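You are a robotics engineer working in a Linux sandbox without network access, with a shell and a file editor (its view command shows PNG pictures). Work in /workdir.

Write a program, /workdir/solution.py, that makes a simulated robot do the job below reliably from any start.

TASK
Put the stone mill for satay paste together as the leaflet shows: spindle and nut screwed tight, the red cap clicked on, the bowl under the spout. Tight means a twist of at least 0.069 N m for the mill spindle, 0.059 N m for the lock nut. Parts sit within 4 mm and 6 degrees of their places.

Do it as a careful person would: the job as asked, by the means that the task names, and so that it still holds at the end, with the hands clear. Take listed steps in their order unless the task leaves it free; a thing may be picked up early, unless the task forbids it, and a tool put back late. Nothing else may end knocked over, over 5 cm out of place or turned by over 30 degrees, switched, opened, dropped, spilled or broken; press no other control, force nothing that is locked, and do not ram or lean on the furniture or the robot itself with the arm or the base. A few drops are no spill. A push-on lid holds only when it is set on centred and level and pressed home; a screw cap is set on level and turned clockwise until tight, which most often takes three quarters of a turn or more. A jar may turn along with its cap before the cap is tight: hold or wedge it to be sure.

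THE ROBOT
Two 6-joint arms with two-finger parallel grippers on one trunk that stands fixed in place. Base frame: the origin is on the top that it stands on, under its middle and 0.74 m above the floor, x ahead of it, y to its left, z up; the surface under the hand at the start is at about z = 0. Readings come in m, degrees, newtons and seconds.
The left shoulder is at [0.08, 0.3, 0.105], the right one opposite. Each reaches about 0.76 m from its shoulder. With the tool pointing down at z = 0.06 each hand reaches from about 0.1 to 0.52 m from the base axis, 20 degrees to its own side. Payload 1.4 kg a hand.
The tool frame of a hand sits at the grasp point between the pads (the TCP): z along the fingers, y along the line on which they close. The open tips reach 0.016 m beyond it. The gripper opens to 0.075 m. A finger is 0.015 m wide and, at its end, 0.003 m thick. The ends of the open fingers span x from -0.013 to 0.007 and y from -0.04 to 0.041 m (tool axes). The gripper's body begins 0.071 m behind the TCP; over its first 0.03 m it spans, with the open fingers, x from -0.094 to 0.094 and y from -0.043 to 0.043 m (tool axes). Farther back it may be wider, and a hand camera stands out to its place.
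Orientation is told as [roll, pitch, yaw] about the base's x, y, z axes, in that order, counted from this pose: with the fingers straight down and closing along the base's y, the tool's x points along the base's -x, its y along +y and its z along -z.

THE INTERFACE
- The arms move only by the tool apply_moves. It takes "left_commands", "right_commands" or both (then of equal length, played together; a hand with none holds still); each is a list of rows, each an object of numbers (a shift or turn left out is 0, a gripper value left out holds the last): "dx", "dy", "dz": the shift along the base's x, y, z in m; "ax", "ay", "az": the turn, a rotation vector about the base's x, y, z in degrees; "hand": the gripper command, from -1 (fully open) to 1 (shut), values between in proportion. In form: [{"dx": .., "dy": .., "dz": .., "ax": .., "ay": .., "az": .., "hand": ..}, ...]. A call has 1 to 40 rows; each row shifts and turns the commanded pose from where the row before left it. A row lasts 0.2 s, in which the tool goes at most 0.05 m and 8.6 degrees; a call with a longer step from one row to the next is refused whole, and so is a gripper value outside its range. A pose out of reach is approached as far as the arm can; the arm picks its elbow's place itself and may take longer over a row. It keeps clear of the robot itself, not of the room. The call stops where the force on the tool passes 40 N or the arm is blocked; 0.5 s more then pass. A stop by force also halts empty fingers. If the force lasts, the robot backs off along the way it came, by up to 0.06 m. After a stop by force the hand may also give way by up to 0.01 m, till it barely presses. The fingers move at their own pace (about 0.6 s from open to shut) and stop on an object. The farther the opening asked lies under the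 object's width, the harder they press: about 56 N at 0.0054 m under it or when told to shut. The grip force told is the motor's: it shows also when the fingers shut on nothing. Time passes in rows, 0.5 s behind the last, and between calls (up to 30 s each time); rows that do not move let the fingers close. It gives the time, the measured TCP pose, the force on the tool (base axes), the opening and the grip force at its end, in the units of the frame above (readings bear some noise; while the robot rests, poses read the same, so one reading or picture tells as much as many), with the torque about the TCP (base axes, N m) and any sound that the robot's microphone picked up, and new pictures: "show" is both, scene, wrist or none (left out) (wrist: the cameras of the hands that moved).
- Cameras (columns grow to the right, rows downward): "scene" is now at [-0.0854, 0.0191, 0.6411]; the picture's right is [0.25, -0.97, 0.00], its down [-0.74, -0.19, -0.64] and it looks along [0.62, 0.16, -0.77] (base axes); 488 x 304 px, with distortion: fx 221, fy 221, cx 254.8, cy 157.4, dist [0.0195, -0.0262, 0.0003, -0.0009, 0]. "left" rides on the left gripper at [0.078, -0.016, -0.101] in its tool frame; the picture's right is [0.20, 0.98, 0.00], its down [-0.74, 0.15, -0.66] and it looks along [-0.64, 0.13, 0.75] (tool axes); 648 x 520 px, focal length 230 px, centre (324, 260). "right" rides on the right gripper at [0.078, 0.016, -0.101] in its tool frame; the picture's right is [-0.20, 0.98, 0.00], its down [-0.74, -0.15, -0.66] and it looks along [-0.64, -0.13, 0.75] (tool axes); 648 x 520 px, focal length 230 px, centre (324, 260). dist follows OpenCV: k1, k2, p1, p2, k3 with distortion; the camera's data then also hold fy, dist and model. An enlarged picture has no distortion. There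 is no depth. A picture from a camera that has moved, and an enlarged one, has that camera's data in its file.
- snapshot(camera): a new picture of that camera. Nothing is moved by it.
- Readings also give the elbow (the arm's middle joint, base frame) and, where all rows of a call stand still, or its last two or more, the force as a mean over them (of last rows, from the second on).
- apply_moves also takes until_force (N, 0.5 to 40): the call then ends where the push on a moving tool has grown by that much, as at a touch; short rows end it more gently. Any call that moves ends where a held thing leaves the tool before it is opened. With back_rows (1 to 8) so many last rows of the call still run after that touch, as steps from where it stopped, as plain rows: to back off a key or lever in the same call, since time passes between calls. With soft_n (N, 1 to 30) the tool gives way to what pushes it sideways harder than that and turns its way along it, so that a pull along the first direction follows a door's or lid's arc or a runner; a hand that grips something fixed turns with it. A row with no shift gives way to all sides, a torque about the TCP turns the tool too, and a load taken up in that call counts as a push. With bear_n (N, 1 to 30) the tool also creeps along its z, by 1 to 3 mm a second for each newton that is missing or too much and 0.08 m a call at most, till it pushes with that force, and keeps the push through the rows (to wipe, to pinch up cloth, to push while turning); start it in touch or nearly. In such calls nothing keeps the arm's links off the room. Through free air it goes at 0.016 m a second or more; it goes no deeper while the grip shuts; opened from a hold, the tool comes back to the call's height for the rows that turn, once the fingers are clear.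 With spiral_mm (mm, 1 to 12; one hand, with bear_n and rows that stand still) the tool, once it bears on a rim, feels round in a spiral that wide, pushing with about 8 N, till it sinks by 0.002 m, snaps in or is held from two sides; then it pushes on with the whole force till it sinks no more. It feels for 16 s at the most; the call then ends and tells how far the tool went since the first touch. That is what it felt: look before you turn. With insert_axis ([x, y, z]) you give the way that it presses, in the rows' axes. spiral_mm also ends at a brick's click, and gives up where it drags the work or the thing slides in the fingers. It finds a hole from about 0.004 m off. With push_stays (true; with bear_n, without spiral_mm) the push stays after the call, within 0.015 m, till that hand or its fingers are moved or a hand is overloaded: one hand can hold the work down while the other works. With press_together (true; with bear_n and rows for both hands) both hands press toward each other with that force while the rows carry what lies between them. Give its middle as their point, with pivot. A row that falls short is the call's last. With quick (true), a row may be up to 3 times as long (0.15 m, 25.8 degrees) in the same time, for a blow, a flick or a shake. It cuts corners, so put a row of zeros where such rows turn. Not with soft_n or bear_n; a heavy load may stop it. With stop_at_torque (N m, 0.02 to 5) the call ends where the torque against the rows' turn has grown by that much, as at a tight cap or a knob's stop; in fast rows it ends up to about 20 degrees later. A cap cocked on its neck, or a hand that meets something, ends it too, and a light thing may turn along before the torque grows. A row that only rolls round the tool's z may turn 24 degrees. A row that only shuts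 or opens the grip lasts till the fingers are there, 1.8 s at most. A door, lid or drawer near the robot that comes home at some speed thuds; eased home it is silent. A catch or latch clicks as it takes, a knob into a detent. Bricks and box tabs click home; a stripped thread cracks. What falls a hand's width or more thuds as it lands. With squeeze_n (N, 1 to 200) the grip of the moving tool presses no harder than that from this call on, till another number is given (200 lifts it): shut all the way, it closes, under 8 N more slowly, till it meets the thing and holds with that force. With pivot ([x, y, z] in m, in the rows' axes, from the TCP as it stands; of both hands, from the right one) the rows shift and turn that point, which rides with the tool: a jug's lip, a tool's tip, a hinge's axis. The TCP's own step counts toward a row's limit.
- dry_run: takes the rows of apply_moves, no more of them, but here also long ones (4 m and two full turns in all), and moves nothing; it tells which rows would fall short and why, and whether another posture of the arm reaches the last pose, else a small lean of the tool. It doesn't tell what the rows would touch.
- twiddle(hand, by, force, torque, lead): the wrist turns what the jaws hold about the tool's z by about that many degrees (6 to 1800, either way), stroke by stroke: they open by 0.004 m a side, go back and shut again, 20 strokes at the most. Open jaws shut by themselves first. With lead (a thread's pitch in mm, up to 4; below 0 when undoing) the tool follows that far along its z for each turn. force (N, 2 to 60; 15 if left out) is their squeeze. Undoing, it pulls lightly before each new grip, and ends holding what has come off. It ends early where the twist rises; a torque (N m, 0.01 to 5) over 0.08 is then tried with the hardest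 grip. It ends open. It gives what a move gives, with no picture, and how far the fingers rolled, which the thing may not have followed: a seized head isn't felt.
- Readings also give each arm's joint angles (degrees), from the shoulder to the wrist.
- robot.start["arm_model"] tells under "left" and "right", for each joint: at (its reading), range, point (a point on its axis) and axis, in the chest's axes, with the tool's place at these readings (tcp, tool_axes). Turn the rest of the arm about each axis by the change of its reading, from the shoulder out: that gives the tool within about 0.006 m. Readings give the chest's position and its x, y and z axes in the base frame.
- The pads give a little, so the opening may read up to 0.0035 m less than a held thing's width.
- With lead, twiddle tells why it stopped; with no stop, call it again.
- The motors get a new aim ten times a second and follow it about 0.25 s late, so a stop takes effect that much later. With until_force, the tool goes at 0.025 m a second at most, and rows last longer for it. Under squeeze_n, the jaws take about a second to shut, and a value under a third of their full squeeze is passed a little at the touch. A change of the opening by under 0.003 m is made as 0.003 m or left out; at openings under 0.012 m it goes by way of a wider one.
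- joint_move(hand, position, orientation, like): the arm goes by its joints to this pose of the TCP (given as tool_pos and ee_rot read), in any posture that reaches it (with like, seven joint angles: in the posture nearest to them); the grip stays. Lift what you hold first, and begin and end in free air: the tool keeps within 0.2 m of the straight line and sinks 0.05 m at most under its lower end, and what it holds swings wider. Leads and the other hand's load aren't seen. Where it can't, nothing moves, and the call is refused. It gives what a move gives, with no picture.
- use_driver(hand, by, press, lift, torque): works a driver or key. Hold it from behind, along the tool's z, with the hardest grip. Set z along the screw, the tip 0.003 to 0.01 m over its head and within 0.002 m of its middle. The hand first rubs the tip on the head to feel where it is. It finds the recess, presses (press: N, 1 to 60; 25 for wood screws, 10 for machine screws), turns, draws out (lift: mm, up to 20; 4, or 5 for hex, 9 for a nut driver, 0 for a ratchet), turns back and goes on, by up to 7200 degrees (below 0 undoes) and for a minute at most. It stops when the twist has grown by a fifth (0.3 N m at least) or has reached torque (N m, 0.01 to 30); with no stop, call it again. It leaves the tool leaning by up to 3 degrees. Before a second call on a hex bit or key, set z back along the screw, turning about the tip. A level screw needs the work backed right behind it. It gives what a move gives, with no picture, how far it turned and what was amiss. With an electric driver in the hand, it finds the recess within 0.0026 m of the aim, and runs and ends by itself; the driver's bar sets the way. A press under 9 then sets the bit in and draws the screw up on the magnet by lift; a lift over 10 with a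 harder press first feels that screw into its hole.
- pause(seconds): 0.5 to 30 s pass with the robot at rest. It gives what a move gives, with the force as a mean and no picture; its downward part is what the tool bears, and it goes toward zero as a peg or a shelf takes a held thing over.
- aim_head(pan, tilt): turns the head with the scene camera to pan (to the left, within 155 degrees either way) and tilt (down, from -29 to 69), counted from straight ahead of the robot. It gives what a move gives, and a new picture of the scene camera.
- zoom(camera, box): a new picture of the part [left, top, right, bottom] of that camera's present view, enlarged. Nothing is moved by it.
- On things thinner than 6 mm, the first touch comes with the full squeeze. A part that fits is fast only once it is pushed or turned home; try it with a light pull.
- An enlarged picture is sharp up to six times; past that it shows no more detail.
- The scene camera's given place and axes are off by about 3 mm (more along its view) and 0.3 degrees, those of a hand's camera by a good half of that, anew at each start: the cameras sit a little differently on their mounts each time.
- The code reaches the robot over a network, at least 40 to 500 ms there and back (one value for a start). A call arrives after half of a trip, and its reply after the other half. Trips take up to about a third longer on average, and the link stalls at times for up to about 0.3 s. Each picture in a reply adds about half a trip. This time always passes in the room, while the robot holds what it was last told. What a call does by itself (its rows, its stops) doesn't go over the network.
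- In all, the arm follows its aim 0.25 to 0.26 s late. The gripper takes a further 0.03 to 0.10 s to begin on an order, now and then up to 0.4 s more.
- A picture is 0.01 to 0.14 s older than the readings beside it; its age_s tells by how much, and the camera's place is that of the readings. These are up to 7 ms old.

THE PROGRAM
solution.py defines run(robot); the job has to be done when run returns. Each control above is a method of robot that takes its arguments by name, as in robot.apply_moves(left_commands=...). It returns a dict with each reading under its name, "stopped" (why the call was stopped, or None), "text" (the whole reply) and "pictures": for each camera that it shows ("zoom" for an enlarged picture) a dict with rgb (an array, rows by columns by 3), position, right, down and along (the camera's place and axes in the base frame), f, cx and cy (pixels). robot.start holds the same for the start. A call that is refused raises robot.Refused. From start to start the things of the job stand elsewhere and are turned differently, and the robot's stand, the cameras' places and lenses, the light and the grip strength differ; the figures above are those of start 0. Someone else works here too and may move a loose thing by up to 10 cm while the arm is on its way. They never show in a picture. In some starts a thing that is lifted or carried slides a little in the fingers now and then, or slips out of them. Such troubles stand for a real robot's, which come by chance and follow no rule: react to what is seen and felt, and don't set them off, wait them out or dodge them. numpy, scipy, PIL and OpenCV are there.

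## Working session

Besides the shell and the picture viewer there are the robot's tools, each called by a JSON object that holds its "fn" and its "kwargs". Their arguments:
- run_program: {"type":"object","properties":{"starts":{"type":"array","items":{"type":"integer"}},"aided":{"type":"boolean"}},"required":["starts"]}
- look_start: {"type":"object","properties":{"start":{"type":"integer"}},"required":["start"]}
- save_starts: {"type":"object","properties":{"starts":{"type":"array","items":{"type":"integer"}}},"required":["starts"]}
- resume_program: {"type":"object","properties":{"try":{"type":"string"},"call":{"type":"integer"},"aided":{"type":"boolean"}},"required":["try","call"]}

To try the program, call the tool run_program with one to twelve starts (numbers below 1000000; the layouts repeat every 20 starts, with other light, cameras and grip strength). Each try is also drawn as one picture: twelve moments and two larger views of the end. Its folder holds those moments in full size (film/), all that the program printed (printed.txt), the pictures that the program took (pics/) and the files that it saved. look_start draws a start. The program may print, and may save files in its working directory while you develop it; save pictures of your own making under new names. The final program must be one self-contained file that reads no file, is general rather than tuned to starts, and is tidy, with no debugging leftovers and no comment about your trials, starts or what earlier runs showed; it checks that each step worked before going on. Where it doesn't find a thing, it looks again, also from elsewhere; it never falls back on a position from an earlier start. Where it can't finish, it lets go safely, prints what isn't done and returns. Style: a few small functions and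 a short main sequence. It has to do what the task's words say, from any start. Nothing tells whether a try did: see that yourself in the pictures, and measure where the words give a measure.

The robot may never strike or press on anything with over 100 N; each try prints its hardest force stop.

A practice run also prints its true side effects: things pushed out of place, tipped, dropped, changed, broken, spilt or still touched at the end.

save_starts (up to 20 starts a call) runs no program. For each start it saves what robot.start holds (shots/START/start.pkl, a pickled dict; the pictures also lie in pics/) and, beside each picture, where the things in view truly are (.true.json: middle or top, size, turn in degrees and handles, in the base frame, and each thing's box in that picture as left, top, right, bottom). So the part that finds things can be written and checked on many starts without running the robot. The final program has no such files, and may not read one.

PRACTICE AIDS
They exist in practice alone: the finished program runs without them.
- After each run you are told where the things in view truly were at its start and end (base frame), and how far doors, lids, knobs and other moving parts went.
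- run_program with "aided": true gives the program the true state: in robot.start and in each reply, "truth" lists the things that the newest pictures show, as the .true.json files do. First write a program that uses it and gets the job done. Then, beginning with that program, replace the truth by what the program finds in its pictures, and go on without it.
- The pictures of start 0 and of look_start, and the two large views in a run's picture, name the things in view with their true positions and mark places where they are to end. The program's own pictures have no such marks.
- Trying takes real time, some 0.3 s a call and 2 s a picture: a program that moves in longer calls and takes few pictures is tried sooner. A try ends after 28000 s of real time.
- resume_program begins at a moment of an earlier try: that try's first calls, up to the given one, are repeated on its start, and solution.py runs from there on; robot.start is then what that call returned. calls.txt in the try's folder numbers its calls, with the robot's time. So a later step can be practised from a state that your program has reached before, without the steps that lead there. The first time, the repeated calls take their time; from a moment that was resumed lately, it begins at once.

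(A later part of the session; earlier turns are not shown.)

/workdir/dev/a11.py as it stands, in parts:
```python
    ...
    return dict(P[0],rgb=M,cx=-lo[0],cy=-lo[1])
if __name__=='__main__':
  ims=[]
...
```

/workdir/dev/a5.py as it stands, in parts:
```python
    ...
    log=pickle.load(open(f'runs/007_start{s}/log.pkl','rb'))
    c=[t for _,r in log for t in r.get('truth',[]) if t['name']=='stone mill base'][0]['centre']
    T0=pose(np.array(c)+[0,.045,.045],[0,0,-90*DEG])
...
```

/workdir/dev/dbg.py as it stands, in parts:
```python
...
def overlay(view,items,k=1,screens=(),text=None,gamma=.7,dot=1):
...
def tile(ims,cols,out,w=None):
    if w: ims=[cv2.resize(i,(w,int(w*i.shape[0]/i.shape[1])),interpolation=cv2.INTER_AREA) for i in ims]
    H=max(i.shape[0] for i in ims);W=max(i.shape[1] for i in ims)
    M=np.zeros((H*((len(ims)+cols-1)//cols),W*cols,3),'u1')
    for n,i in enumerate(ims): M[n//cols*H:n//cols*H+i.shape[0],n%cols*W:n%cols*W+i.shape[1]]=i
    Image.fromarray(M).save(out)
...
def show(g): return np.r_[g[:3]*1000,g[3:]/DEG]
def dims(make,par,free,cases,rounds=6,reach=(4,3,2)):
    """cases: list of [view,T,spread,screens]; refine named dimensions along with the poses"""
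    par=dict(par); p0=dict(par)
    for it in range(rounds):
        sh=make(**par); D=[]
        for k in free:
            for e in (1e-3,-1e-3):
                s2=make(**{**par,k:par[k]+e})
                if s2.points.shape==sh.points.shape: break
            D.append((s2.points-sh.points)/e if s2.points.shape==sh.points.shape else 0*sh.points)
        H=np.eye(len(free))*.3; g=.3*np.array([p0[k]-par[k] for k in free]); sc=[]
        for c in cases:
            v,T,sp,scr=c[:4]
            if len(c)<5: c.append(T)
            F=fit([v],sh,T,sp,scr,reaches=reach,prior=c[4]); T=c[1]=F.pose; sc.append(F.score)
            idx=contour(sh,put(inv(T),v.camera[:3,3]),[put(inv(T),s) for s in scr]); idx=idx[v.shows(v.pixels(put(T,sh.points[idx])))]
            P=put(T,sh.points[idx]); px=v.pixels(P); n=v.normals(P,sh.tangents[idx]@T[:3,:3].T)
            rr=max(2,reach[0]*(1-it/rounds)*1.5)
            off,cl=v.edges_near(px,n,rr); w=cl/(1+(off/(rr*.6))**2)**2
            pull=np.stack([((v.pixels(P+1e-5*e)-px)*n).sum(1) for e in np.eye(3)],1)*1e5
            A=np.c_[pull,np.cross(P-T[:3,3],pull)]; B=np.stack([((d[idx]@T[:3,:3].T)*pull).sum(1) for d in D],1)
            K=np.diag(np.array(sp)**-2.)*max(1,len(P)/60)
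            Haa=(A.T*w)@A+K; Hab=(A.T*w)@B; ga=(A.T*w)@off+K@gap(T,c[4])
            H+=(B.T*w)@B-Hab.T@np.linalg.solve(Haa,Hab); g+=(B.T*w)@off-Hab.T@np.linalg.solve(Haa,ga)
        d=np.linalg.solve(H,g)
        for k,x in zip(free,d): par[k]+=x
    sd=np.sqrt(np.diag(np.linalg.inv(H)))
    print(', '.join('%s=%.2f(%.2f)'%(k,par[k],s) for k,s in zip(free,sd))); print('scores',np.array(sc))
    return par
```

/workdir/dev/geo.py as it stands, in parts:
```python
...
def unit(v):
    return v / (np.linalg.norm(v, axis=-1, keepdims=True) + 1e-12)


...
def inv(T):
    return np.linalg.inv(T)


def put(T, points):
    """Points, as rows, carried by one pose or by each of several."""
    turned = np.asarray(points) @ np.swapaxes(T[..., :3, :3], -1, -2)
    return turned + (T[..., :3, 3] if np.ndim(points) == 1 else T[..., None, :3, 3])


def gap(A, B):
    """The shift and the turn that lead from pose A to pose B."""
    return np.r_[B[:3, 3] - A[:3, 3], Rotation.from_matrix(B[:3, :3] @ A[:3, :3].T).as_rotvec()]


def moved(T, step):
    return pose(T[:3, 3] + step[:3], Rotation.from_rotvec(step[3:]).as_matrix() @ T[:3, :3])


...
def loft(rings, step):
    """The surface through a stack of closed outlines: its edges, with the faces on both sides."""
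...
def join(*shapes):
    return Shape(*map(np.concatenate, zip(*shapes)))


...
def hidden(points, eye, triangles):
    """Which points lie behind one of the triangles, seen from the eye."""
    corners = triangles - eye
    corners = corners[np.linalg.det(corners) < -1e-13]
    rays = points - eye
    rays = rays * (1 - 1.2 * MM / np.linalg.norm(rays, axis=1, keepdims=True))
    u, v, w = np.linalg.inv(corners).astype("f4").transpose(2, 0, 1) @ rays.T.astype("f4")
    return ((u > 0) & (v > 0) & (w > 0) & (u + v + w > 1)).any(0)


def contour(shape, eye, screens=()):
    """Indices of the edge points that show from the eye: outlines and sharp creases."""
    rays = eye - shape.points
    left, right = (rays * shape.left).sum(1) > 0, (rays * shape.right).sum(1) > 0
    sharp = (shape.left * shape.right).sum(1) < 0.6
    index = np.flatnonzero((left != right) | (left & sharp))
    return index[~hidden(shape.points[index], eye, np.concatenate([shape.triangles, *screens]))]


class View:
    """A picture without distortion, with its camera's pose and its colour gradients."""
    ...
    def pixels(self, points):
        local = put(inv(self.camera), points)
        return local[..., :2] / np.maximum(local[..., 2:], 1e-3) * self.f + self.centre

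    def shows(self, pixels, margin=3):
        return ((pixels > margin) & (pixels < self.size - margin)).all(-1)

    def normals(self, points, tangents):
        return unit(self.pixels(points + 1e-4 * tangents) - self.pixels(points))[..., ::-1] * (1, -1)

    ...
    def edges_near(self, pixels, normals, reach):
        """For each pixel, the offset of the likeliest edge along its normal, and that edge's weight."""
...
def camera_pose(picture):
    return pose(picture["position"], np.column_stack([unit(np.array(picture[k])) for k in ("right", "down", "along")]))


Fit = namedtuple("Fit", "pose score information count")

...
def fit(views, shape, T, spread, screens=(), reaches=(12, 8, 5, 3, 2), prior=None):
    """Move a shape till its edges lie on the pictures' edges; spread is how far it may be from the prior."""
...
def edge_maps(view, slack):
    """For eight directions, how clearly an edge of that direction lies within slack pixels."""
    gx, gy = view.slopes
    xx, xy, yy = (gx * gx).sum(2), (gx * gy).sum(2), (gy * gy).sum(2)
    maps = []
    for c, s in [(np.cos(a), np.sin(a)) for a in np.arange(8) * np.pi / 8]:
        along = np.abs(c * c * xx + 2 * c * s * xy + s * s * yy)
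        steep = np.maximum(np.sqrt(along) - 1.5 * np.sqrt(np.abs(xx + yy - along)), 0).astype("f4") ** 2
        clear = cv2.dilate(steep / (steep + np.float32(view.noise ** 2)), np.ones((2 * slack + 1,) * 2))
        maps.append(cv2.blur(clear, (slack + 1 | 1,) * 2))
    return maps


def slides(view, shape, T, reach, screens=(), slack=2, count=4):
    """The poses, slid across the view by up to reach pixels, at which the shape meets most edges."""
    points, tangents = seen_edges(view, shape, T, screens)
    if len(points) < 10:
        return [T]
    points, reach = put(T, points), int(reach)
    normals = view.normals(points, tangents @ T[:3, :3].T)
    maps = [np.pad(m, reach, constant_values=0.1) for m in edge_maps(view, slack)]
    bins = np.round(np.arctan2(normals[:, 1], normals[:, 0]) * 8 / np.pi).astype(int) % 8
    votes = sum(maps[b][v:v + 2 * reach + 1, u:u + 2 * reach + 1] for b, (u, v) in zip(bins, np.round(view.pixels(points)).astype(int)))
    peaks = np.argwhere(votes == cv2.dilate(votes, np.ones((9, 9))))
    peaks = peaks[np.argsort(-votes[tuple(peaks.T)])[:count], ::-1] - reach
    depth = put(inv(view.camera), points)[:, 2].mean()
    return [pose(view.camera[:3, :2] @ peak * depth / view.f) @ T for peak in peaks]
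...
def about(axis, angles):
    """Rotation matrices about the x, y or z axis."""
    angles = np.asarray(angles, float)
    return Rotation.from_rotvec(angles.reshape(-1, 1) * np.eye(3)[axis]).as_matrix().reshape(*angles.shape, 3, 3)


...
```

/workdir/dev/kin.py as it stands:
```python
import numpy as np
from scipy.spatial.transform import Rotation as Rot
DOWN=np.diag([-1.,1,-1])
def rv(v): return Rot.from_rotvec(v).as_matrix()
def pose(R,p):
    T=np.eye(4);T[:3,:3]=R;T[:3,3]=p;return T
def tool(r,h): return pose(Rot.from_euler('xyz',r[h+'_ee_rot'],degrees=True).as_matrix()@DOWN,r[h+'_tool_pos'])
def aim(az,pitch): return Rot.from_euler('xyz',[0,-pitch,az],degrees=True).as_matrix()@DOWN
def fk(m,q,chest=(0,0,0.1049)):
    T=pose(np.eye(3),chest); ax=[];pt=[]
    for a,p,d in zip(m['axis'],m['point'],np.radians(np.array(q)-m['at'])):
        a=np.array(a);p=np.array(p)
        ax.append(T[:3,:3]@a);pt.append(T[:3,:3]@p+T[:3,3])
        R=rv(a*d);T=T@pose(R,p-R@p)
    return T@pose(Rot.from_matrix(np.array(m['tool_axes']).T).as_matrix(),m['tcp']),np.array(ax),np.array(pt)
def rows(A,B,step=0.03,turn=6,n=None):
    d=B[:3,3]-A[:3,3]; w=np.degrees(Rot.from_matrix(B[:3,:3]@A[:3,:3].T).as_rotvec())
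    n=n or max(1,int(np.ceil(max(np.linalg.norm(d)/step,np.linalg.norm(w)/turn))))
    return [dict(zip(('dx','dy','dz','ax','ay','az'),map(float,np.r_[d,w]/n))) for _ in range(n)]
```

View /tmp/a.png

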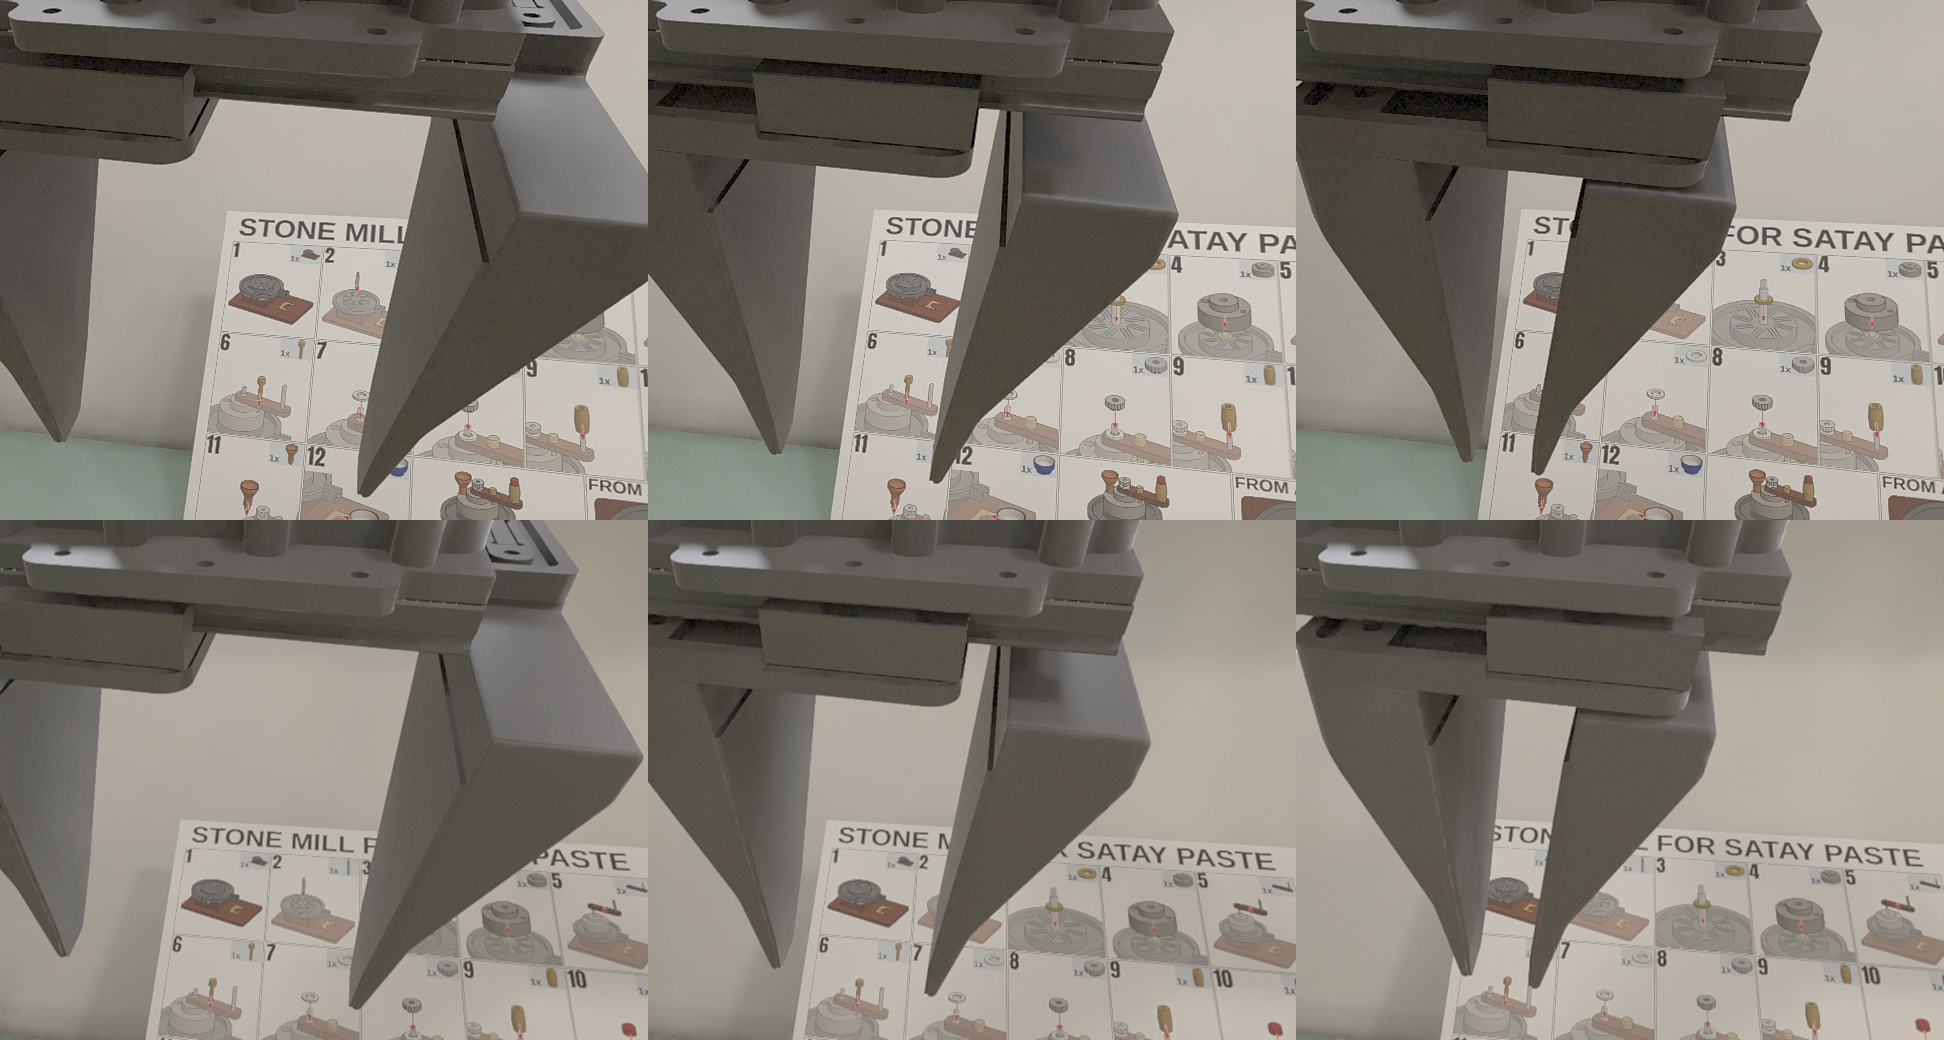

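```bash
cd /workdir && cat > dev/b7.py <<'E'
from dbg import *
import kin
log=pickle.load(open(f'runs/008_start5/log.pkl','rb'))
vs=[]
for i,(t,r) in enumerate(log):
    if t.startswith('own'):
        prev=log[i-1][1]; p=r['pictures']['zoom']; vs.append((View(p,inv(kin.tool(prev,'left'))@camera_pose(p)),prev['left_opening']))
print([o for v,o in vs]); print(np.array2string(vs[0][0].camera,precision=4))
pts=dict(A=[(362,496),(284,483),(237,473)],B=[(420,438),(330,425),(278,412)],C=[(520,212),(376,196),(291,186)],D=[None,(530,214),(439,202)],E=[None,(502,268),(426,255)],G=[(492,122),(374,112),None],H=[(432,118),(351,112),None],a=[(61,442),(128,455),(174,462)],f=[(80,410),(148,425),(192,432)],b=[None,(88,385),(137,392)],h=[(99,160),(167,168),(211,172)])
for k,L in pts.items():
    A=0;b=0
    for (v,o),u in zip(vs,L):
        if u is None: continue
        u=v.size-1-np.array(u); d=unit(v.camera[:3,:3]@np.r_[(u-v.centre)/v.f,1]); e=v.camera[:3,3]-np.array([0,o/2*(-1 if k.isupper() else 1),0])
        M=np.eye(3)-np.outer(d,d); A=A+M; b=b+M@e
    print(k,np.linalg.solve(A,b)*1e3)
for s in (0,1,2,3):
  r=pickle.load(open(f'shots/{s}/start.pkl','rb'))
  for h in('left','right'):
    M=inv(kin.tool(r,h))@camera_pose(r['pictures'][h]); print(M[:3,3]*1e3,Rotation.from_matrix(M[:3,:3]).as_euler('ZYZ',degrees=True),r['pictures'][h]['f'],r['pictures'][h]['cx'])
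print(list(r['pictures'][h]['right']),list(r['pictures'][h]['position']))
E
python3 dev/b7.py
```

```text
[0.075, 0.0381, 0.015]
[[ 0.2021 -0.7385 -0.6432  0.0781]
 [ 0.9794  0.1527  0.1325 -0.0167]
 [ 0.0003 -0.6567  0.7541 -0.1007]
 [ 0.      0.      0.      1.    ]]
A [10.1  -2.35 12.27]
B [ 6.42 -9.67 -8.76]
C [  8.96  -6.49 -62.72]
D [  7.84 -26.51 -62.01]
E [  1.9 -28.9 -49.4]
G [-15.02  -5.76 -64.  ]
H [-54.82  -4.14 -48.  ]
a [ 9.25 -1.15 13.67]
f [ 2.03 -4.47  9.25]
b [ 7.37  6.43 -9.67]
h [-48.75   1.24 -32.85]
[  78.22  -15.65 -100.13] [168.49  41.01 -90.15] 230.2 324.0
[  77.17   14.98 -101.72] [-168.13   41.03  -90.11] 230.2 324.0
[  77.03  -16.35 -100.33] [168.37  41.08 -90.15] 230.2 324.0
[  78.35   16.52 -101.5 ] [-168.22   41.16  -90.13] 230.2 324.0
[  77.82  -15.62 -100.21] [168.32  41.11 -89.97] 230.2 324.0
[  77.79   15.52 -101.26] [-168.31   41.11  -89.99] 230.2 324.0
[  77.7   -16.92 -100.27] [168.34  41.06 -90.1 ] 230.2 324.0
[  77.7    16.78 -101.31] [-168.19   41.05  -90.06] 230.2 324.0
[np.float64(0.202), np.float64(0.9794), np.float64(-0.0055)] [np.float64(0.3234), np.float64(-0.2802), np.float64(0.2227)]
```

```bash
cd /workdir && cat > dev/b8.py <<'E'
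from dbg import *
import kin
for s in (0,1):
  log=pickle.load(open(f'runs/007_start{s}/log.pkl','rb')); m=log[0][1]['arm_model']
  for h in('left','right'):
    A=[];B=[]
    for t,r in log:
        if t=='calib '+h:
            C=camera_pose(r['pictures'][h])
            for X,T in((A,kin.tool(r,h)),(B,kin.fk(m[h],r[h+'_joint angles'])[0])):
                M=inv(T)@C; X.append(np.r_[M[:3,3]*1e3,Rotation.from_matrix(M[:3,:3]).as_euler('ZYZ',degrees=True)])
    print(s,h,np.mean(A,0),np.std(A,0),np.std(B,0))
E
python3 dev/b8.py
```

```text
0 left [  78.69  -15.85 -100.51  168.45   41.06  -90.17] [0.26 0.36 0.22 0.06 0.05 0.06] [0.29 0.3  0.31 0.05 0.06 0.05]
0 right [  77.6    15.49 -101.57 -168.16   41.01  -90.14] [0.3  0.17 0.15 0.04 0.05 0.05] [0.26 0.19 0.15 0.07 0.04 0.07]
1 left [  77.5   -15.89 -100.05  168.31   41.12  -90.05] [0.28 0.53 0.19 0.06 0.05 0.07] [0.27 0.52 0.22 0.06 0.06 0.08]
1 right [  77.53   16.74 -101.55 -168.26   41.06  -90.11] [0.37 0.23 0.24 0.07 0.05 0.07] [0.32 0.2  0.24 0.06 0.06 0.05]
```

```bash
cd /workdir && cat >> dev/dbg.py <<'E'
def bundle(make,par,free,cases,rounds=8,reach=8,pw=.3):
    """cases: [items=[(view,kw,screens)],T,spread]; shared named dimensions"""
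    par=dict(par); p0=dict(par)
    for c in cases:
        if len(c)<4: c.append(c[1])
    for it in range(rounds):
        rr=max(2.5,reach*(1-it/(rounds-1))**1.5); cache={}
        def shp(kw):
            key=str(kw)
            if key not in cache:
                sh=make(**par,**kw); D=[]
                for k in free:
                    for e in (1e-4,-1e-4):
                        s2=make(**{**par,k:par[k]+e},**kw)
                        if s2.points.shape==sh.points.shape: break
                    D.append((s2.points-sh.points)/e if s2.points.shape==sh.points.shape else 0*sh.points)
                cache[key]=sh,D
            return cache[key]
        H=np.eye(len(free))*pw; g=pw*np.array([p0[k]-par[k] for k in free]); sc=[]; back=[]
        for c in cases:
            items,T,sp,T0=c; rows=[]
            for v,kw,scr in items:
                sh,D=shp(kw)
                idx=contour(sh,put(inv(T),v.camera[:3,3]),[put(inv(T),s) for s in scr]); idx=idx[v.shows(v.pixels(put(T,sh.points[idx])))]
                if len(idx)<3: continue
                P=put(T,sh.points[idx]); px=v.pixels(P); n=v.normals(P,sh.tangents[idx]@T[:3,:3].T)
                off,cl=v.edges_near(px,n,rr); w=cl/(1+(off/(rr*.6))**2)**2*min(1,60/len(P))
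                pull=np.stack([((v.pixels(P+1e-5*e)-px)*n).sum(1) for e in np.eye(3)],1)*1e5
                rows.append(np.c_[pull,np.cross(P-T[:3,3],pull),np.stack([((d[idx]@T[:3,:3].T)*pull).sum(1) for d in D],1),off,w,cl*np.exp(-(off/1.5)**2)])
            R=np.vstack(rows); A,B,off,w=R[:,:6],R[:,6:-3],R[:,-3],R[:,-2]; sc.append(R[:,-1].mean())
            K=np.diag(np.array(sp)**-2.)
            Haa=(A.T*w)@A+K; Hab=(A.T*w)@B; ga=(A.T*w)@off+K@gap(T,T0)
            H+=(B.T*w)@B-Hab.T@np.linalg.solve(Haa,Hab); g+=(B.T*w)@off-Hab.T@np.linalg.solve(Haa,ga); back.append((Haa,Hab,ga))
        d=np.linalg.solve(H,g)
        for k,x in zip(free,d): par[k]+=x
        for c,(Haa,Hab,ga) in zip(cases,back): c[1]=moved(c[1],np.linalg.solve(Haa,ga-Hab@d))
    sd=np.sqrt(np.diag(np.linalg.inv(H)))
    print(', '.join('%s=%.2f(%.2f)'%(k,par[k],s) for k,s in zip(free,sd))); print('scores',np.array(sc))
    return par
E
cat > dev/b9.py <<'E'
from dbg import *
import kin,inspect
def fingers(o,z0=15.5,b0=4,f0=7,t0=1,z1=11,b1=-1,f1=7,t1=2.7,z2=-6.5,b2=-17,f2=5,t2=8,z3=-47,b3=-58,f3=4,t3=27,z4=-60,f4=6,t4=25,i4=4.5,i3=2,i2=0.3,i1=0):
    S=[(z0,b0,f0,0,t0),(z1,b1,f1,i1,t1),(z2,b2,f2,i2,t2),(z3,b3,f3,i3,t3),(z4,-60,f4,i4,t4)]
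    R=np.array([[(f,o/2+i,z),(f,o/2+t,z),(b,o/2+t,z),(b,o/2+i,z)] for z,b,f,i,t in S])
    R=np.r_[[0*R[0]+R[0].mean(0)],R]
    return join(loft(R,3),loft(R[:,::-1]*(1,-1,1),3))
par={k:p.default for k,p in inspect.signature(fingers).parameters.items() if k!='o'}
cases=[]
for s in (5,7,10,11,12,13,14,15,16,17,18,19):
    log=pickle.load(open(f'runs/008_start{s}/log.pkl','rb')); items=[]
    for i,(t,r) in enumerate(log):
        if t.startswith('own'):
            prev=log[i-1][1]; p=r['pictures']['zoom']; items.append((View(p,inv(kin.tool(prev,'left'))@camera_pose(p)),dict(o=round(prev['left_opening']*1e3,1)),()))
    for it in items: it[0].camera=items[0][0].camera
    v=items[1][0]; sh=fingers(**par,**items[1][1]); sp=[.0015]*3+[.003]*3
    T=max([fit([v],sh,X,sp,prior=np.eye(4)) for X in slides(v,sh,np.eye(4),25)],key=lambda f:f.score).pose
    cases.append([items,T,sp,np.eye(4)])
par=bundle(fingers,par,list(par),cases,rounds=14,reach=12)
for c in cases: print(show(gap(np.eye(4),c[1])))
tile([overlay(v,[(fingers(**par,**kw),c[1])],gamma=.5,dot=2) for c in cases[:1] for v,kw,_ in c[0]],3,'/tmp/a.png')
E
python3 dev/b9.py
```

```text
z0=16.75(0.40), b0=-2.63(0.52), f0=7.68(0.36), t0=2.71(0.07), z1=8.31(0.76), b1=-11.22(0.71), f1=7.68(0.36), t1=4.27(0.13), z2=-10.35(0.43), b2=-28.10(0.42), f2=7.79(0.35), t2=7.47(0.08), z3=-52.19(0.43), b3=-65.49(0.45), f3=7.70(0.36), t3=25.07(0.09), z4=-57.25(0.66), f4=7.23(0.47), t4=25.50(0.16), i4=4.01(0.12), i3=3.44(0.03), i2=0.84(0.03), i1=-0.07(0.04)
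scores [0.82 0.81 0.81 0.81 0.78 0.81 0.8  0.8  0.79 0.82 0.84 0.8 ]
[ 0.78 -1.59 -1.74  0.09 -0.04  0.06]
[-2.61 -1.86 -1.19 -0.01 -0.01 -0.04]
[ 0.06 -0.89 -0.22  0.03  0.04 -0.03]
[-1.99  1.29 -0.24  0.05  0.15 -0.01]
[-0.06 -0.68 -0.42  0.17 -0.02 -0.15]
[-3.57  1.18  2.2  -0.05  0.07  0.08]
[-3.03 -0.41  0.84 -0.08 -0.03  0.14]
[-3.37 -1.34 -0.43  0.29 -0.06  0.01]
[-0.95 -0.28  0.85  0.02 -0.03  0.07]
[-1.2   1.04 -1.07  0.2   0.02 -0.15]
[ 0.51  1.73 -0.35 -0.06  0.21 -0.07]
[-0.57 -0.89 -3.46  0.06 -0.08  0.02]
```

View /tmp/a.png

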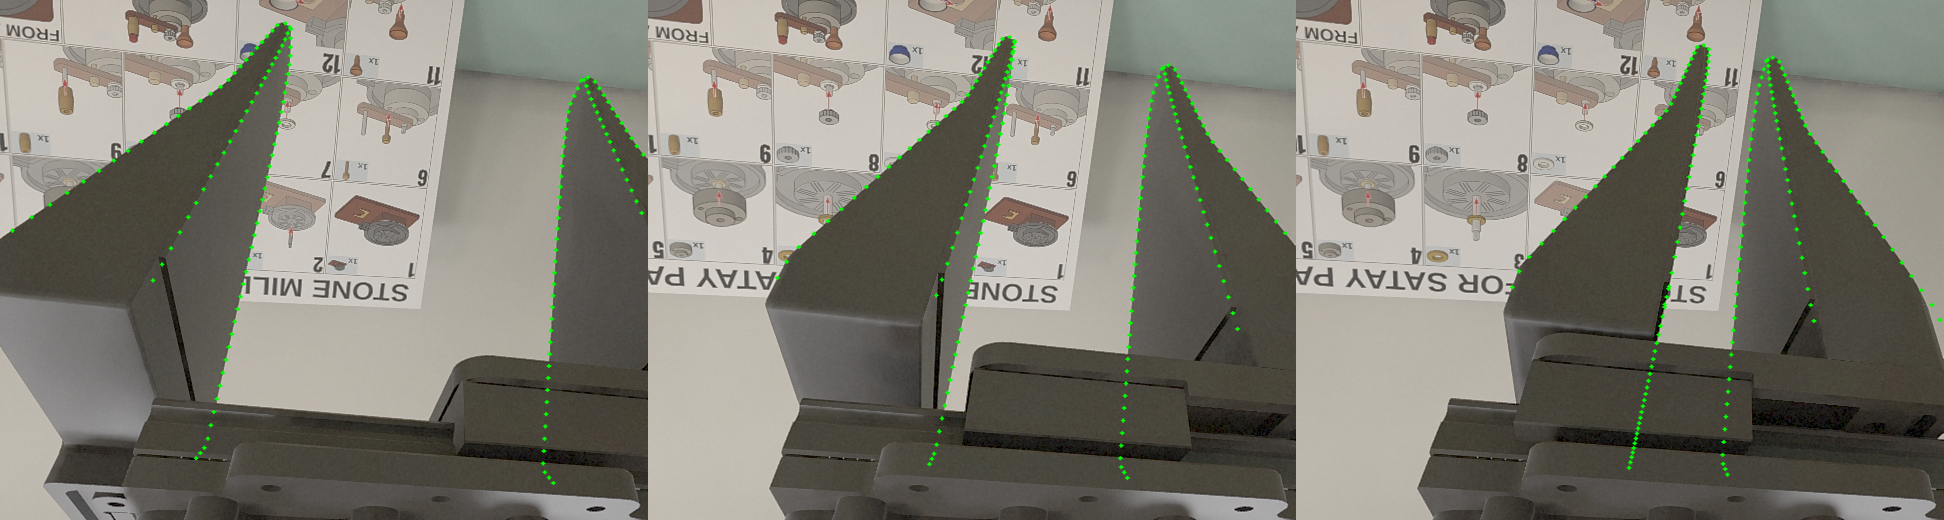

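```bash
cd /workdir && mkdir -p src && cat > src/1_geometry.py <<'E'
"""Puts the stone mill together as its leaflet shows.

Things are found by laying the edges of their models on the pictures. A Kalman filter keeps their
poses together with the errors of the arms and cameras, so that each look also calibrates the arm.
Lengths are in metres and angles in radians, but models and spreads are in millimetres and degrees.
"""
from collections import namedtuple
from itertools import accumulate

import cv2
import numpy as np
from scipy.spatial.transform import Rotation

MM, DEG = 0.001, np.pi / 180
UNITS = np.repeat([MM, DEG], 3)


class Trouble(Exception):
    """A step did not go as planned."""


# ---------------------------------------------------------------- poses

def unit(v):
    return v / (np.linalg.norm(v, axis=-1, keepdims=True) + 1e-12)


def about(axis, angles):
    """Rotation matrices about the x, y or z axis."""
    angles = np.asarray(angles, float)
    return Rotation.from_rotvec(angles.reshape(-1, 1) * np.eye(3)[axis]).as_matrix().reshape(*angles.shape, 3, 3)


def pose(place=(0, 0, 0), turn=np.eye(3)):
    """4 x 4 poses from places and rotation matrices."""
    T = np.tile(np.eye(4), (*np.broadcast_shapes(np.shape(place)[:-1], turn.shape[:-2]), 1, 1))
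    T[..., :3, :3], T[..., :3, 3] = turn, place
    return T


def inv(T):
    return np.linalg.inv(T)


def raised(T, height):
    return pose(np.multiply.outer(height, (0, 0, 1))) @ T


def put(T, points):
    """Points, as rows, carried by one pose or by each of several."""
    turned = np.asarray(points) @ np.swapaxes(T[..., :3, :3], -1, -2)
    return turned + (T[..., :3, 3] if np.ndim(points) == 1 else T[..., None, :3, 3])


def gap(A, B):
    """The shift and turn, in A's axes, that lead from pose A to pose B."""
    T = inv(A) @ B
    return np.r_[T[:3, 3], Rotation.from_matrix(T[:3, :3]).as_rotvec()]


def moved(T, step):
    return T @ pose(step[:3], Rotation.from_rotvec(step[3:]).as_matrix())


def adjoint(T):
    """The matrix that carries a small shift and turn from T's frame to the frame that T is given in."""
    R = T[:3, :3]
    return np.block([[R, np.cross(T[:3, 3], R.T).T], [0 * R, R]])


# ---------------------------------------------------------------- shapes

Shape = namedtuple("Shape", "points tangents left right triangles blocks")


def loft(rings, step, blocks=()):
    """The surface through a stack of closed outlines: points on its edges, with the faces on both sides."""
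    a, d = rings[:-1] * MM, rings[1:] * MM
    b, c = np.roll(a, -1, 1), np.roll(d, -1, 1)
    faces = unit(np.cross(d - b, c - a))
    edges = np.concatenate([np.stack(e, -2).reshape(-1, 4, 3) for e in
                            ((a[1:], b[1:], faces[:-1], faces[1:]), (a, d, np.roll(faces, 1, 1), faces))])
    edges = edges[(edges[:, 2] * edges[:, 3]).sum(1) < 0.99999]
    count = np.ceil(np.linalg.norm(edges[:, 1] - edges[:, 0], axis=1) / (step * MM)).astype(int)
    share = np.concatenate([(np.arange(n) + 0.5) / n for n in count])[:, None]
    start, end, left, right = np.repeat(edges, count, 0).transpose(1, 0, 2)
    coarse = rings[:, ::max(1, rings.shape[1] // 24)] * MM
    a, d = coarse[:-1], coarse[1:]
    b, c = np.roll(a, -1, 1), np.roll(d, -1, 1)
    triangles = np.concatenate([np.stack(t, -2).reshape(-1, 3, 3) for t in ((a, c, b), (a, d, c))])
    return Shape(start + share * (end - start), unit(end - start), left, right, triangles, np.reshape(blocks, (-1, 7)) * MM)


def lathe(profile, x=0.0, step=2.0, sides=48):
    """A turned solid from (radius, height) pairs, listed from the top outward and down."""
    angle = np.arange(sides) * 2 * np.pi / sides
    rings = np.array([np.c_[x + r * np.cos(angle), r * np.sin(angle), z + 0 * angle] for r, z in profile])
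    walls = [(max(r, s), low, high) for (r, high), (s, low) in zip(profile, profile[1:]) if high > low + 1.3]
    return loft(rings, step, [(x - r, -r, low, x + r, r, high, r) for r, low, high in walls])


def slab(x0, x1, y0, y1, z0, z1, corner=0.0, step=4.0):
    """A box with rounded upright edges."""
    arc = np.linspace(0, np.pi / 2, 6 if corner else 1) + np.c_[0:4] * np.pi / 2
    centres = np.array([(x1, y1), (x0, y1), (x0, y0), (x1, y0)]) + corner * np.array([(-1, -1), (1, -1), (1, 1), (-1, 1)])
    outline = (centres[:, None] + corner * np.stack([np.cos(arc), np.sin(arc)], -1)).reshape(-1, 2)
    middle = 0 * outline + outline.mean(0)
    rings = np.array([np.c_[o, np.full(len(o), z)] for o, z in ((middle, z1), (outline, z1), (outline, z0), (middle, z0))])
    return loft(rings, step, (x0, y0, z0, x1, y1, z1, corner))


def hole(radius, z, x=0.0):
    return lathe([(radius, z - 0.4), (radius, z), (radius + 0.4, z)], x, sides=24)


def join(*shapes):
    return Shape(*map(np.concatenate, zip(*shapes)))


def hidden(points, eye, triangles):
    """Which points lie behind one of the triangles, seen from the eye."""
    corners = triangles - eye
    corners = corners[np.linalg.det(corners) < -1e-13]
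    rays = points - eye
    rays = rays - 1.2 * MM * unit(rays)
    u, v, w = inv(corners).astype("f4").transpose(2, 0, 1) @ rays.T.astype("f4")
    return ((u > 0) & (v > 0) & (w > 0) & (u + v + w > 1)).any(0)


def contour(shape, eye, screens=()):
    """Indices of the edge points that show from the eye: outlines and sharp creases."""
    rays = eye - shape.points
    left, right = (rays * shape.left).sum(1) > 0, (rays * shape.right).sum(1) > 0
    sharp = (shape.left * shape.right).sum(1) < 0.6
    index = np.flatnonzero((left != right) | (left & sharp))
    return index[~hidden(shape.points[index], eye, np.concatenate([shape.triangles, *screens]))]


def distances(points, blocks):
    """How far each point lies outside each block (below 0: inside), with the blocks as the first axis."""
    result = []
    for block in blocks:
        x, y, z = np.moveaxis(np.abs(points - (block[:3] + block[3:6]) / 2) - (block[3:6] - block[:3]) / 2, -1, 0)
        x, y = x + block[6], y + block[6]
        side = np.hypot(x.clip(0), y.clip(0)) + np.maximum(x, y).clip(None, 0) - block[6]
        result.append(np.hypot(side.clip(0), z.clip(0)) + np.maximum(side, z).clip(None, 0))
    return np.array(result)


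E
cat > src/2_vision.py <<'E'
# ---------------------------------------------------------------- edges in pictures

class View:
    """A picture without distortion, with its camera and its colour gradients."""

    def __init__(self, picture, camera):
        self.rgb, self.camera, self.f = picture["rgb"], camera, picture["f"]
        self.centre = np.array([picture["cx"], picture["cy"]]) - 0.5
        self.size = np.array(self.rgb.shape[1::-1])
        self.logs = cv2.GaussianBlur(np.log(self.rgb.astype("f4") + 15), (0, 0), 1.1)
        self.slopes = [cv2.Sobel(self.logs, -1, *d, scale=1 / 8) for d in ((1, 0), (0, 1))]
        self.noise = max(0.006, 2.5 * float(np.median(np.linalg.norm(self.slopes[0], axis=2))))

    def pixels(self, T, points):
        local = put(inv(self.camera.pose()) @ T, points)
        return local[..., :2] / np.maximum(local[..., 2:], 1e-3) * self.f + self.centre

    def shows(self, pixels, margin=3):
        return ((pixels > margin) & (pixels < self.size - margin)).all(-1)

    def eye(self, T):
        return put(inv(T), self.camera.pose()[:3, 3])

    def outline(self, shape, T, screens=()):
        """Indices of the edge points that the picture shows of a shape at pose T."""
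        index = contour(shape, self.eye(T), [put(inv(T), s) for s in screens])
        return index[self.shows(self.pixels(T, shape.points[index]))]

    def trace(self, shape, T, index):
        """Pixels and normals of these edge points, and how a shift and turn of the shape moves them."""
        points = shape.points[index]
        pixels = self.pixels(T, points)
        normals = unit(self.pixels(T, points + 1e-4 * shape.tangents[index]) - pixels)[:, ::-1] * (1, -1)
        pull = np.stack([((self.pixels(T, points + 1e-5 * e) - pixels) * normals).sum(1) for e in np.eye(3)], 1) * 1e5
        return pixels, normals, np.c_[pull, np.cross(points, pull)]

    def edges_near(self, pixels, normals, reach):
        """For each pixel, the offset of the likeliest edge along its normal, and how clear that edge is."""
        offsets = np.arange(-int(reach) - 1, int(reach) + 2)
        line = (pixels[:, None] + offsets[:, None] * normals[:, None]).astype("f4")
        gx, gy = (cv2.remap(s, line, None, cv2.INTER_LINEAR) for s in self.slopes)
        nx, ny = normals.T[..., None, None]
        steep = (np.linalg.norm(gx * nx + gy * ny, axis=-1) - 0.7 * np.linalg.norm(gx * ny - gy * nx, axis=-1)).clip(0)
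        before, here, after = steep[:, :-2], steep[:, 1:-1], steep[:, 2:]
        clear = (here >= before) * (here > after) * here ** 2 / (here ** 2 + self.noise ** 2)
        best = np.argmax(clear * here ** 0.3 * np.exp(-(offsets[1:-1] / reach) ** 2), 1)
        before, here, after, clear = (a[np.arange(len(best)), best] for a in (before, here, after, clear))
        return offsets[best + 1] + np.clip((after - before) / (4 * here - 2 * before - 2 * after + 1e-9), -0.5, 0.5), clear

    def edge_maps(self, slack):
        """For eight directions, how clearly an edge of that direction lies within slack pixels."""
        gx, gy = self.slopes
        xx, xy, yy = (gx * gx).sum(2), (gx * gy).sum(2), (gy * gy).sum(2)
        maps = []
        for c, s in about(2, np.arange(8) * np.pi / 8)[:, :2, 0].astype("f4"):
            along = np.abs(c * c * xx + 2 * c * s * xy + s * s * yy)
            steep = (np.sqrt(along) - 1.5 * np.sqrt(np.abs(xx + yy - along))).clip(0) ** 2
            clear = cv2.dilate(steep / (steep + self.noise ** 2), np.ones((2 * slack + 1,) * 2))
            maps.append(cv2.blur(clear, (slack + 1 | 1,) * 2))
        return np.array(maps)


Fit = namedtuple("Fit", "pose score information count")


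def fit(view, shape, T, prior, doubt, screens=(), reaches=(8, 6, 4, 3, 2)):
    """Move a shape from pose T till its edges lie on the picture's, held to the prior pose by its covariance."""
    stiffness = inv(doubt)
    for turn, reach in enumerate(reaches):
        if turn % 2 == 0:
            index = view.outline(shape, T, screens)
        if len(index) < 8:
            return Fit(prior, 0.0, 0 * doubt, 0)
        pixels, normals, slope = view.trace(shape, T, index)
        offset, clear = view.edges_near(pixels, normals, reach)
        step = np.zeros(6)
        for width in (1.0, 0.5, 0.3, 0.3):
            weight = clear / (1 + ((offset - slope @ step) / max(width * reach, 0.7)) ** 2) ** 2
            weighted = slope.T * weight * min(1, 60 / len(index)) / max(1, reach / 3) ** 2
            step = np.linalg.solve(weighted @ slope + stiffness, weighted @ offset + stiffness @ gap(T, prior))
        T = moved(T, step)
    return Fit(T, np.mean(clear * np.exp(-((offset - slope @ step) / 1.5) ** 2)), weighted @ slope, len(index))


def directions(normals):
    return np.round(np.arctan2(normals[..., 1], normals[..., 0]) * 8 / np.pi).astype(int) % 8


def slides(view, shape, T, index, reach, count=4):
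    """The poses, slid across the view by up to reach pixels, at which the shape meets most edges."""
    pixels, normals, _ = view.trace(shape, T, index[::1 + len(index) // 200])
    maps = np.pad(view.edge_maps(2 + reach // 25), ((0, 0), (reach, reach), (reach, reach)), constant_values=0.1)
    votes = sum(maps[d, v:v + 2 * reach + 1, u:u + 2 * reach + 1] for d, (u, v) in zip(directions(normals), pixels.round().astype(int)))
    peaks = np.argwhere(votes == cv2.dilate(votes, np.ones((9, 9))))
    peaks = peaks[np.argsort(-votes[tuple(peaks.T)])[:count], ::-1] - reach
    camera = view.camera.pose()
    depth = put(inv(camera) @ T, shape.points[index])[:, 2].mean()
    return list(pose(peaks @ camera[:3, :2].T * depth / view.f) @ T)


def camera_pose(picture):
    axes = np.column_stack([picture[k] for k in ("right", "down", "along")])
    return pose(picture["position"], Rotation.from_matrix(axes).as_matrix())


# ---------------------------------------------------------------- what is known, and how well

class Body:
    """Something with a pose on its parent, and perhaps a shape."""

    def __init__(self, name="", shape=None):
        self.name, self.shape, self.parent, self.local = name, shape, None, np.eye(4)

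    def pose(self):
        return self.parent.pose() @ self.local if self.parent else self.local

    def screws(self):
        """How its six unknowns move it, in the room's frame."""
        return adjoint(self.pose())

    def nudge(self, step):
        self.local = moved(self.local, step)


class Belief:
    """A Kalman filter over a tree of bodies, with six unknowns for each."""

    def __init__(self):
        self.cells, self.doubt = {}, np.zeros((0, 0))

    def fix(self, body, parent, T, spread, frame=None):
        """Forget what is known of a body, and put it on a parent at pose T."""
        if body not in self.cells:
            self.cells[body] = slice(len(self.doubt), len(self.doubt) + 6)
            self.doubt = np.pad(self.doubt, (0, 6))
        body.parent, body.local = parent, inv(parent.pose()) @ T if parent else T
        self.doubt[self.cells[body]] = self.doubt[:, self.cells[body]] = 0
        self.loosen(body, spread, frame)
        return body

    def loosen(self, body, spread, frame=None):
        """Allow that a body has moved by the spread, along and about the axes of the frame or its own."""
        root = (np.eye(6) if frame is None else adjoint(inv(body.pose()) @ frame)) * spread * UNITS
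        self.doubt[self.cells[body], self.cells[body]] += root @ root.T

    def between(self, body, other):
        """How the unknowns move a body against another, in its own frame."""
        slope, into = np.zeros((6, len(self.doubt))), adjoint(inv(body.pose()))
        for link, sign in ((body, 1), (other, -1)):
            while link:
                slope[:, self.cells[link]] += sign * into @ link.screws()
                link = link.parent
        return slope

    def measure(self, view, body, screens=(), least=0.45):
        """Look for a body where it is thought to be. Learn from it if it is there; return how well it fits."""
        T, slope = body.pose(), self.between(body, view.camera)
        index = view.outline(body.shape, T, screens)
        if len(index) < 12:
            return 0.0
        depth = np.r_[view.eye(T), 0, 0, 0] * 0.1 * MM / np.ptp(body.shape.points[index], axis=0).max()
        doubt = slope @ self.doubt @ slope.T + np.diag((0.1 * UNITS) ** 2) + np.outer(depth, depth)
        pull = view.trace(body.shape, T, index)[2]
        reach = int(3.5 * np.sqrt(np.percentile(((pull @ doubt) * pull).sum(1), 80)))
        starts = [T] + (slides(view, body.shape, T, index, min(reach, 150)) if reach > 7 else [])
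        reaches = np.geomspace(np.clip(reach / 2, 5, 14), 2, 7)
        fits = [fit(view, body.shape, start, T, doubt, screens, reaches) for start in starts]
        surprises = [gap(T, f.pose) @ np.linalg.solve(doubt, gap(T, f.pose)) for f in fits]
        best, surprise = max(zip(fits, surprises), key=lambda pair: pair[0].score - 0.004 * pair[1])
        score = best.score - 0.004 * max(0, surprise - 20)
        if score >= least:
            gain = self.doubt @ slope.T @ inv(doubt)
            self.doubt -= gain @ (doubt - inv(inv(doubt) + best.information)) @ gain.T
            self.doubt = (self.doubt + self.doubt.T) / 2
            steps = gain @ gap(T, best.pose)
            for other, cells in self.cells.items():
                other.nudge(steps[cells])
        return score


E
cat > dev/d2.py <<'E'
import glob,pickle,sys
from PIL import Image
for _f in sorted(glob.glob('/workdir/src/[1-9]_*.py')): exec(compile(open(_f).read(),_f,'exec'))
np.set_printoptions(precision=2,suppress=True,linewidth=200)
def fixed(T):
    b=Body(); b.local=T; return b
def V(p): return View(p,fixed(camera_pose(p)))
def D(*s): return np.diag((np.array(s)*UNITS)**2)
def overlay(view,items,k=1,screens=(),text=None,gamma=.7,dot=1):
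    im=cv2.resize((255*(view.rgb/255)**gamma).astype('u1'),None,fx=k,fy=k,interpolation=cv2.INTER_CUBIC)
    for n,(shape,T) in enumerate(items):
        for u in view.pixels(T,shape.points[view.outline(shape,T,screens)]):
            cv2.circle(im,tuple(int(x) for x in np.round(((u+.5)*k-.5)*16)),int(dot*12),[(0,255,0),(0,255,255),(255,0,255),(255,255,0)][n%4],-1,cv2.LINE_AA,4)
    if view.camera.pose()[2,1]>0: im=im[::-1,::-1].copy()
    if text: cv2.putText(im,text,(4,16),0,.55,(255,255,0),1,cv2.LINE_AA)
    return im
def tile(ims,cols,out='/tmp/a.png',w=None):
    if w: ims=[cv2.resize(i,(w,int(w*i.shape[0]/i.shape[1])),interpolation=cv2.INTER_AREA) for i in ims]
    H=max(i.shape[0] for i in ims);W=max(i.shape[1] for i in ims)
    M=np.zeros((H*((len(ims)+cols-1)//cols),W*cols,3),'u1')
    for n,i in enumerate(ims): M[n//cols*H:n//cols*H+i.shape[0],n%cols*W:n%cols*W+i.shape[1]]=i
    Image.fromarray(M).save(out)
def survey(s):
    f=glob.glob(f'/workdir/runs/00[78]_start{s}/log.pkl')[-1]; log=pickle.load(open(f,'rb')); truth={}
    for t,r in log[:18]:
        for x in r.get('truth',[]): truth[x['name']]=x
    return [r['pictures']['zoom'] for t,r in log if t=='survey'],truth
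def defaults(make):
    import inspect
    return {k:p.default for k,p in inspect.signature(make).parameters.items() if p.default is not inspect._empty}
def bundle(make,par,free,cases,rounds=8,reach=8,pw=.3):
    """cases: [items=[(view,screens)],T,doubt]; shared named dimensions"""
    par=dict(par); p0=dict(par)
    for c in cases:
        if len(c)<4: c.append(c[1])
    for it in range(rounds):
        rr=max(2.5,reach*(1-it/(rounds-1))**1.5); sh=make(**par); Ds=[]
        for k in free:
            for e in (1e-4,-1e-4):
                s2=make(**{**par,k:par[k]+e})
                if s2.points.shape==sh.points.shape: break
            Ds.append((s2.points-sh.points)/e if s2.points.shape==sh.points.shape else 0*sh.points)
        H=np.eye(len(free))*pw; g=pw*np.array([p0[k]-par[k] for k in free]); sc=[]; back=[]
        for c in cases:
            items,T,sp,T0=c; rows=[]
            for v,scr in items:
                idx=v.outline(sh,T,scr)
                if len(idx)<3: continue
                px,n,A=v.trace(sh,T,idx); off,cl=v.edges_near(px,n,rr); w=cl/(1+(off/(rr*.6))**2)**2*min(1,60/len(idx))
                rows.append(np.c_[A,np.stack([(d[idx]*A[:,:3]).sum(1) for d in Ds],1),off,w,cl*np.exp(-(off/1.5)**2)])
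            R=np.vstack(rows); A,B,off,w=R[:,:6],R[:,6:-3],R[:,-3],R[:,-2]; sc.append(R[:,-1].mean()); K=inv(sp)
            Haa=(A.T*w)@A+K; Hab=(A.T*w)@B; ga=(A.T*w)@off+K@gap(T,T0)
            H+=(B.T*w)@B-Hab.T@np.linalg.solve(Haa,Hab); g+=(B.T*w)@off-Hab.T@np.linalg.solve(Haa,ga); back.append((Haa,Hab,ga))
        d=np.linalg.solve(H,g)
        for k,x in zip(free,d): par[k]+=x
        for c,(Haa,Hab,ga) in zip(cases,back): c[1]=moved(c[1],np.linalg.solve(Haa,ga-Hab@d))
    sd=np.sqrt(np.diag(np.linalg.inv(H)))
    print(', '.join('%s=%.2f(%.2f)'%(k,par[k],s) for k,s in zip(free,sd))); print('scores',np.array(sc)[:24])
    return par
E
cat > dev/c1.py <<'E'
from d2 import *
def mosaic(P):
    f=P[0]['f']; lo=np.min([[-p['cx']*f/p['f'],-p['cy']*f/p['f']] for p in P],0); hi=np.max([[(488-p['cx'])*f/p['f'],(308-p['cy'])*f/p['f']] for p in P],0)
    M=np.zeros((int(hi[1]-lo[1]),int(hi[0]-lo[0]),3),'u1')
    for p in P:
        k=f/p['f']; A=np.array([[k,0,-lo[0]-k*p['cx']+.5*k-.5],[0,k,-lo[1]-k*p['cy']+.5*k-.5]])
        cv2.warpAffine(p['rgb'],A,M.shape[1::-1],M,cv2.INTER_LINEAR,cv2.BORDER_TRANSPARENT)
    return dict(P[0],rgb=M,cx=-lo[0],cy=-lo[1])
def mill(r0=47,z1=-19.7,r1=73,z2=-8.9,r2=83.1,z3=-24.2,sx=109,si=7.8,so=15,sz=-26.5,p=49,pz=-76,x0=-90,x1=180,w=85,bz=-89.7,c=11,ux0=93,ux1=135,uo=28.5,ui=20,uz=-72):
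  return join(lathe([(0,0),(r0,0),(r0,z1),(r1,z1),(r1,z2),(r2,z2),(r2,z3),(0,z3)],step=12),hole(3.9,0.01),
  slab(r2,sx,si,so,sz,z2,step=7),slab(r2,sx,-so,-si,sz,z2,step=7),slab(-p,p,-p,p,pz,z3,step=8),slab(x0,x1,-w,w,bz,pz,c,step=8))
def board(l=410,w=170,h=9,a0=-378,a1=-182,b0=82,b1=118,rz=27,r1=-200,r2=-135,r3=205,r4=275,rw=4.5,c0=-121,c1=-79,d0=-121,d1=-79,rh=16):
  return join(slab(-l,l,-w,w,0,h,step=16),slab(a0,a1,b0,b1,h,rz,step=8),*[slab(r-rw,r+rw,u,v,h,rh,step=8) for r,u,v in((r1,c0,c1),(r2,c0,c1),(r3,d0,d1),(r4,d0,d1))])
if __name__=='__main__':
  cases=[];cm=[]
  for s in range(0,20,2):
    P,truth=survey(s); v=V(mosaic(P)); c=truth['stone mill board']['centre']; T=pose([c[0],c[1],0],about(2,-90*DEG))
    M=pose(np.array(truth['stone mill base']['centre'])+[0,.045,.0447],about(2,-90*DEG)); sh=mill()
    F=max([fit(v,sh,X,M,D(4,4,4,.4,.4,.4)) for X in slides(v,sh,M,v.outline(sh,M),20)],key=lambda f:f.score)
    cm.append([[(v,())],F.pose,D(4,4,4,.4,.4,.4)])
    cases.append([[(v,[put(F.pose,sh.triangles)])],F.pose@inv(M)@T,D(4,4,4,.4,.4,.4)])
  par=defaults(board); par=bundle(board,par,[k for k in par if k not in('l',)],cases,reach=10)
  for c,m in zip(cases,cm): print(gap(c[1],m[1])/UNITS)
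  tile([overlay(cases[0][0][0][0],[(board(**par),cases[0][1]),(mill(),cm[0][1])],dot=1.5)[50:500,350:1600]],1)
E
python3 dev/c1.py
```

```text
w=169.74(0.19), h=13.23(0.34), a0=-385.59(0.37), a1=-185.46(0.50), b0=82.74(0.24), b1=118.76(0.38), rz=31.32(0.44), r1=-200.53(0.37), r2=-135.73(0.38), r3=205.70(0.54), r4=276.12(0.69), rw=5.92(0.16), c0=-119.09(0.35), c1=-83.33(0.57), d0=-120.15(0.60), d1=-79.74(0.84), rh=18.63(0.70)
scores [0.66 0.62 0.66 0.67 0.65 0.69 0.63 0.65 0.68 0.7 ]
[-40.1   39.67 104.35   0.02  -0.01  -0.06]
[-40.03  38.58 105.64  -0.02   0.06   0.01]
[-40.    39.3  104.79   0.     0.06   0.03]
[-40.31  38.93 105.14  -0.01   0.04   0.01]
[-40.42  39.87 104.57   0.    -0.17  -0.13]
[-39.96  39.39 104.85  -0.04  -0.02  -0.  ]
[-39.98  39.64 104.39  -0.06  -0.02   0.02]
[-40.4   39.73 104.29  -0.01  -0.08  -0.11]
[-40.01  39.68 104.19   0.05   0.03   0.01]
[-39.9   39.25 104.97   0.01   0.05   0.06]
```

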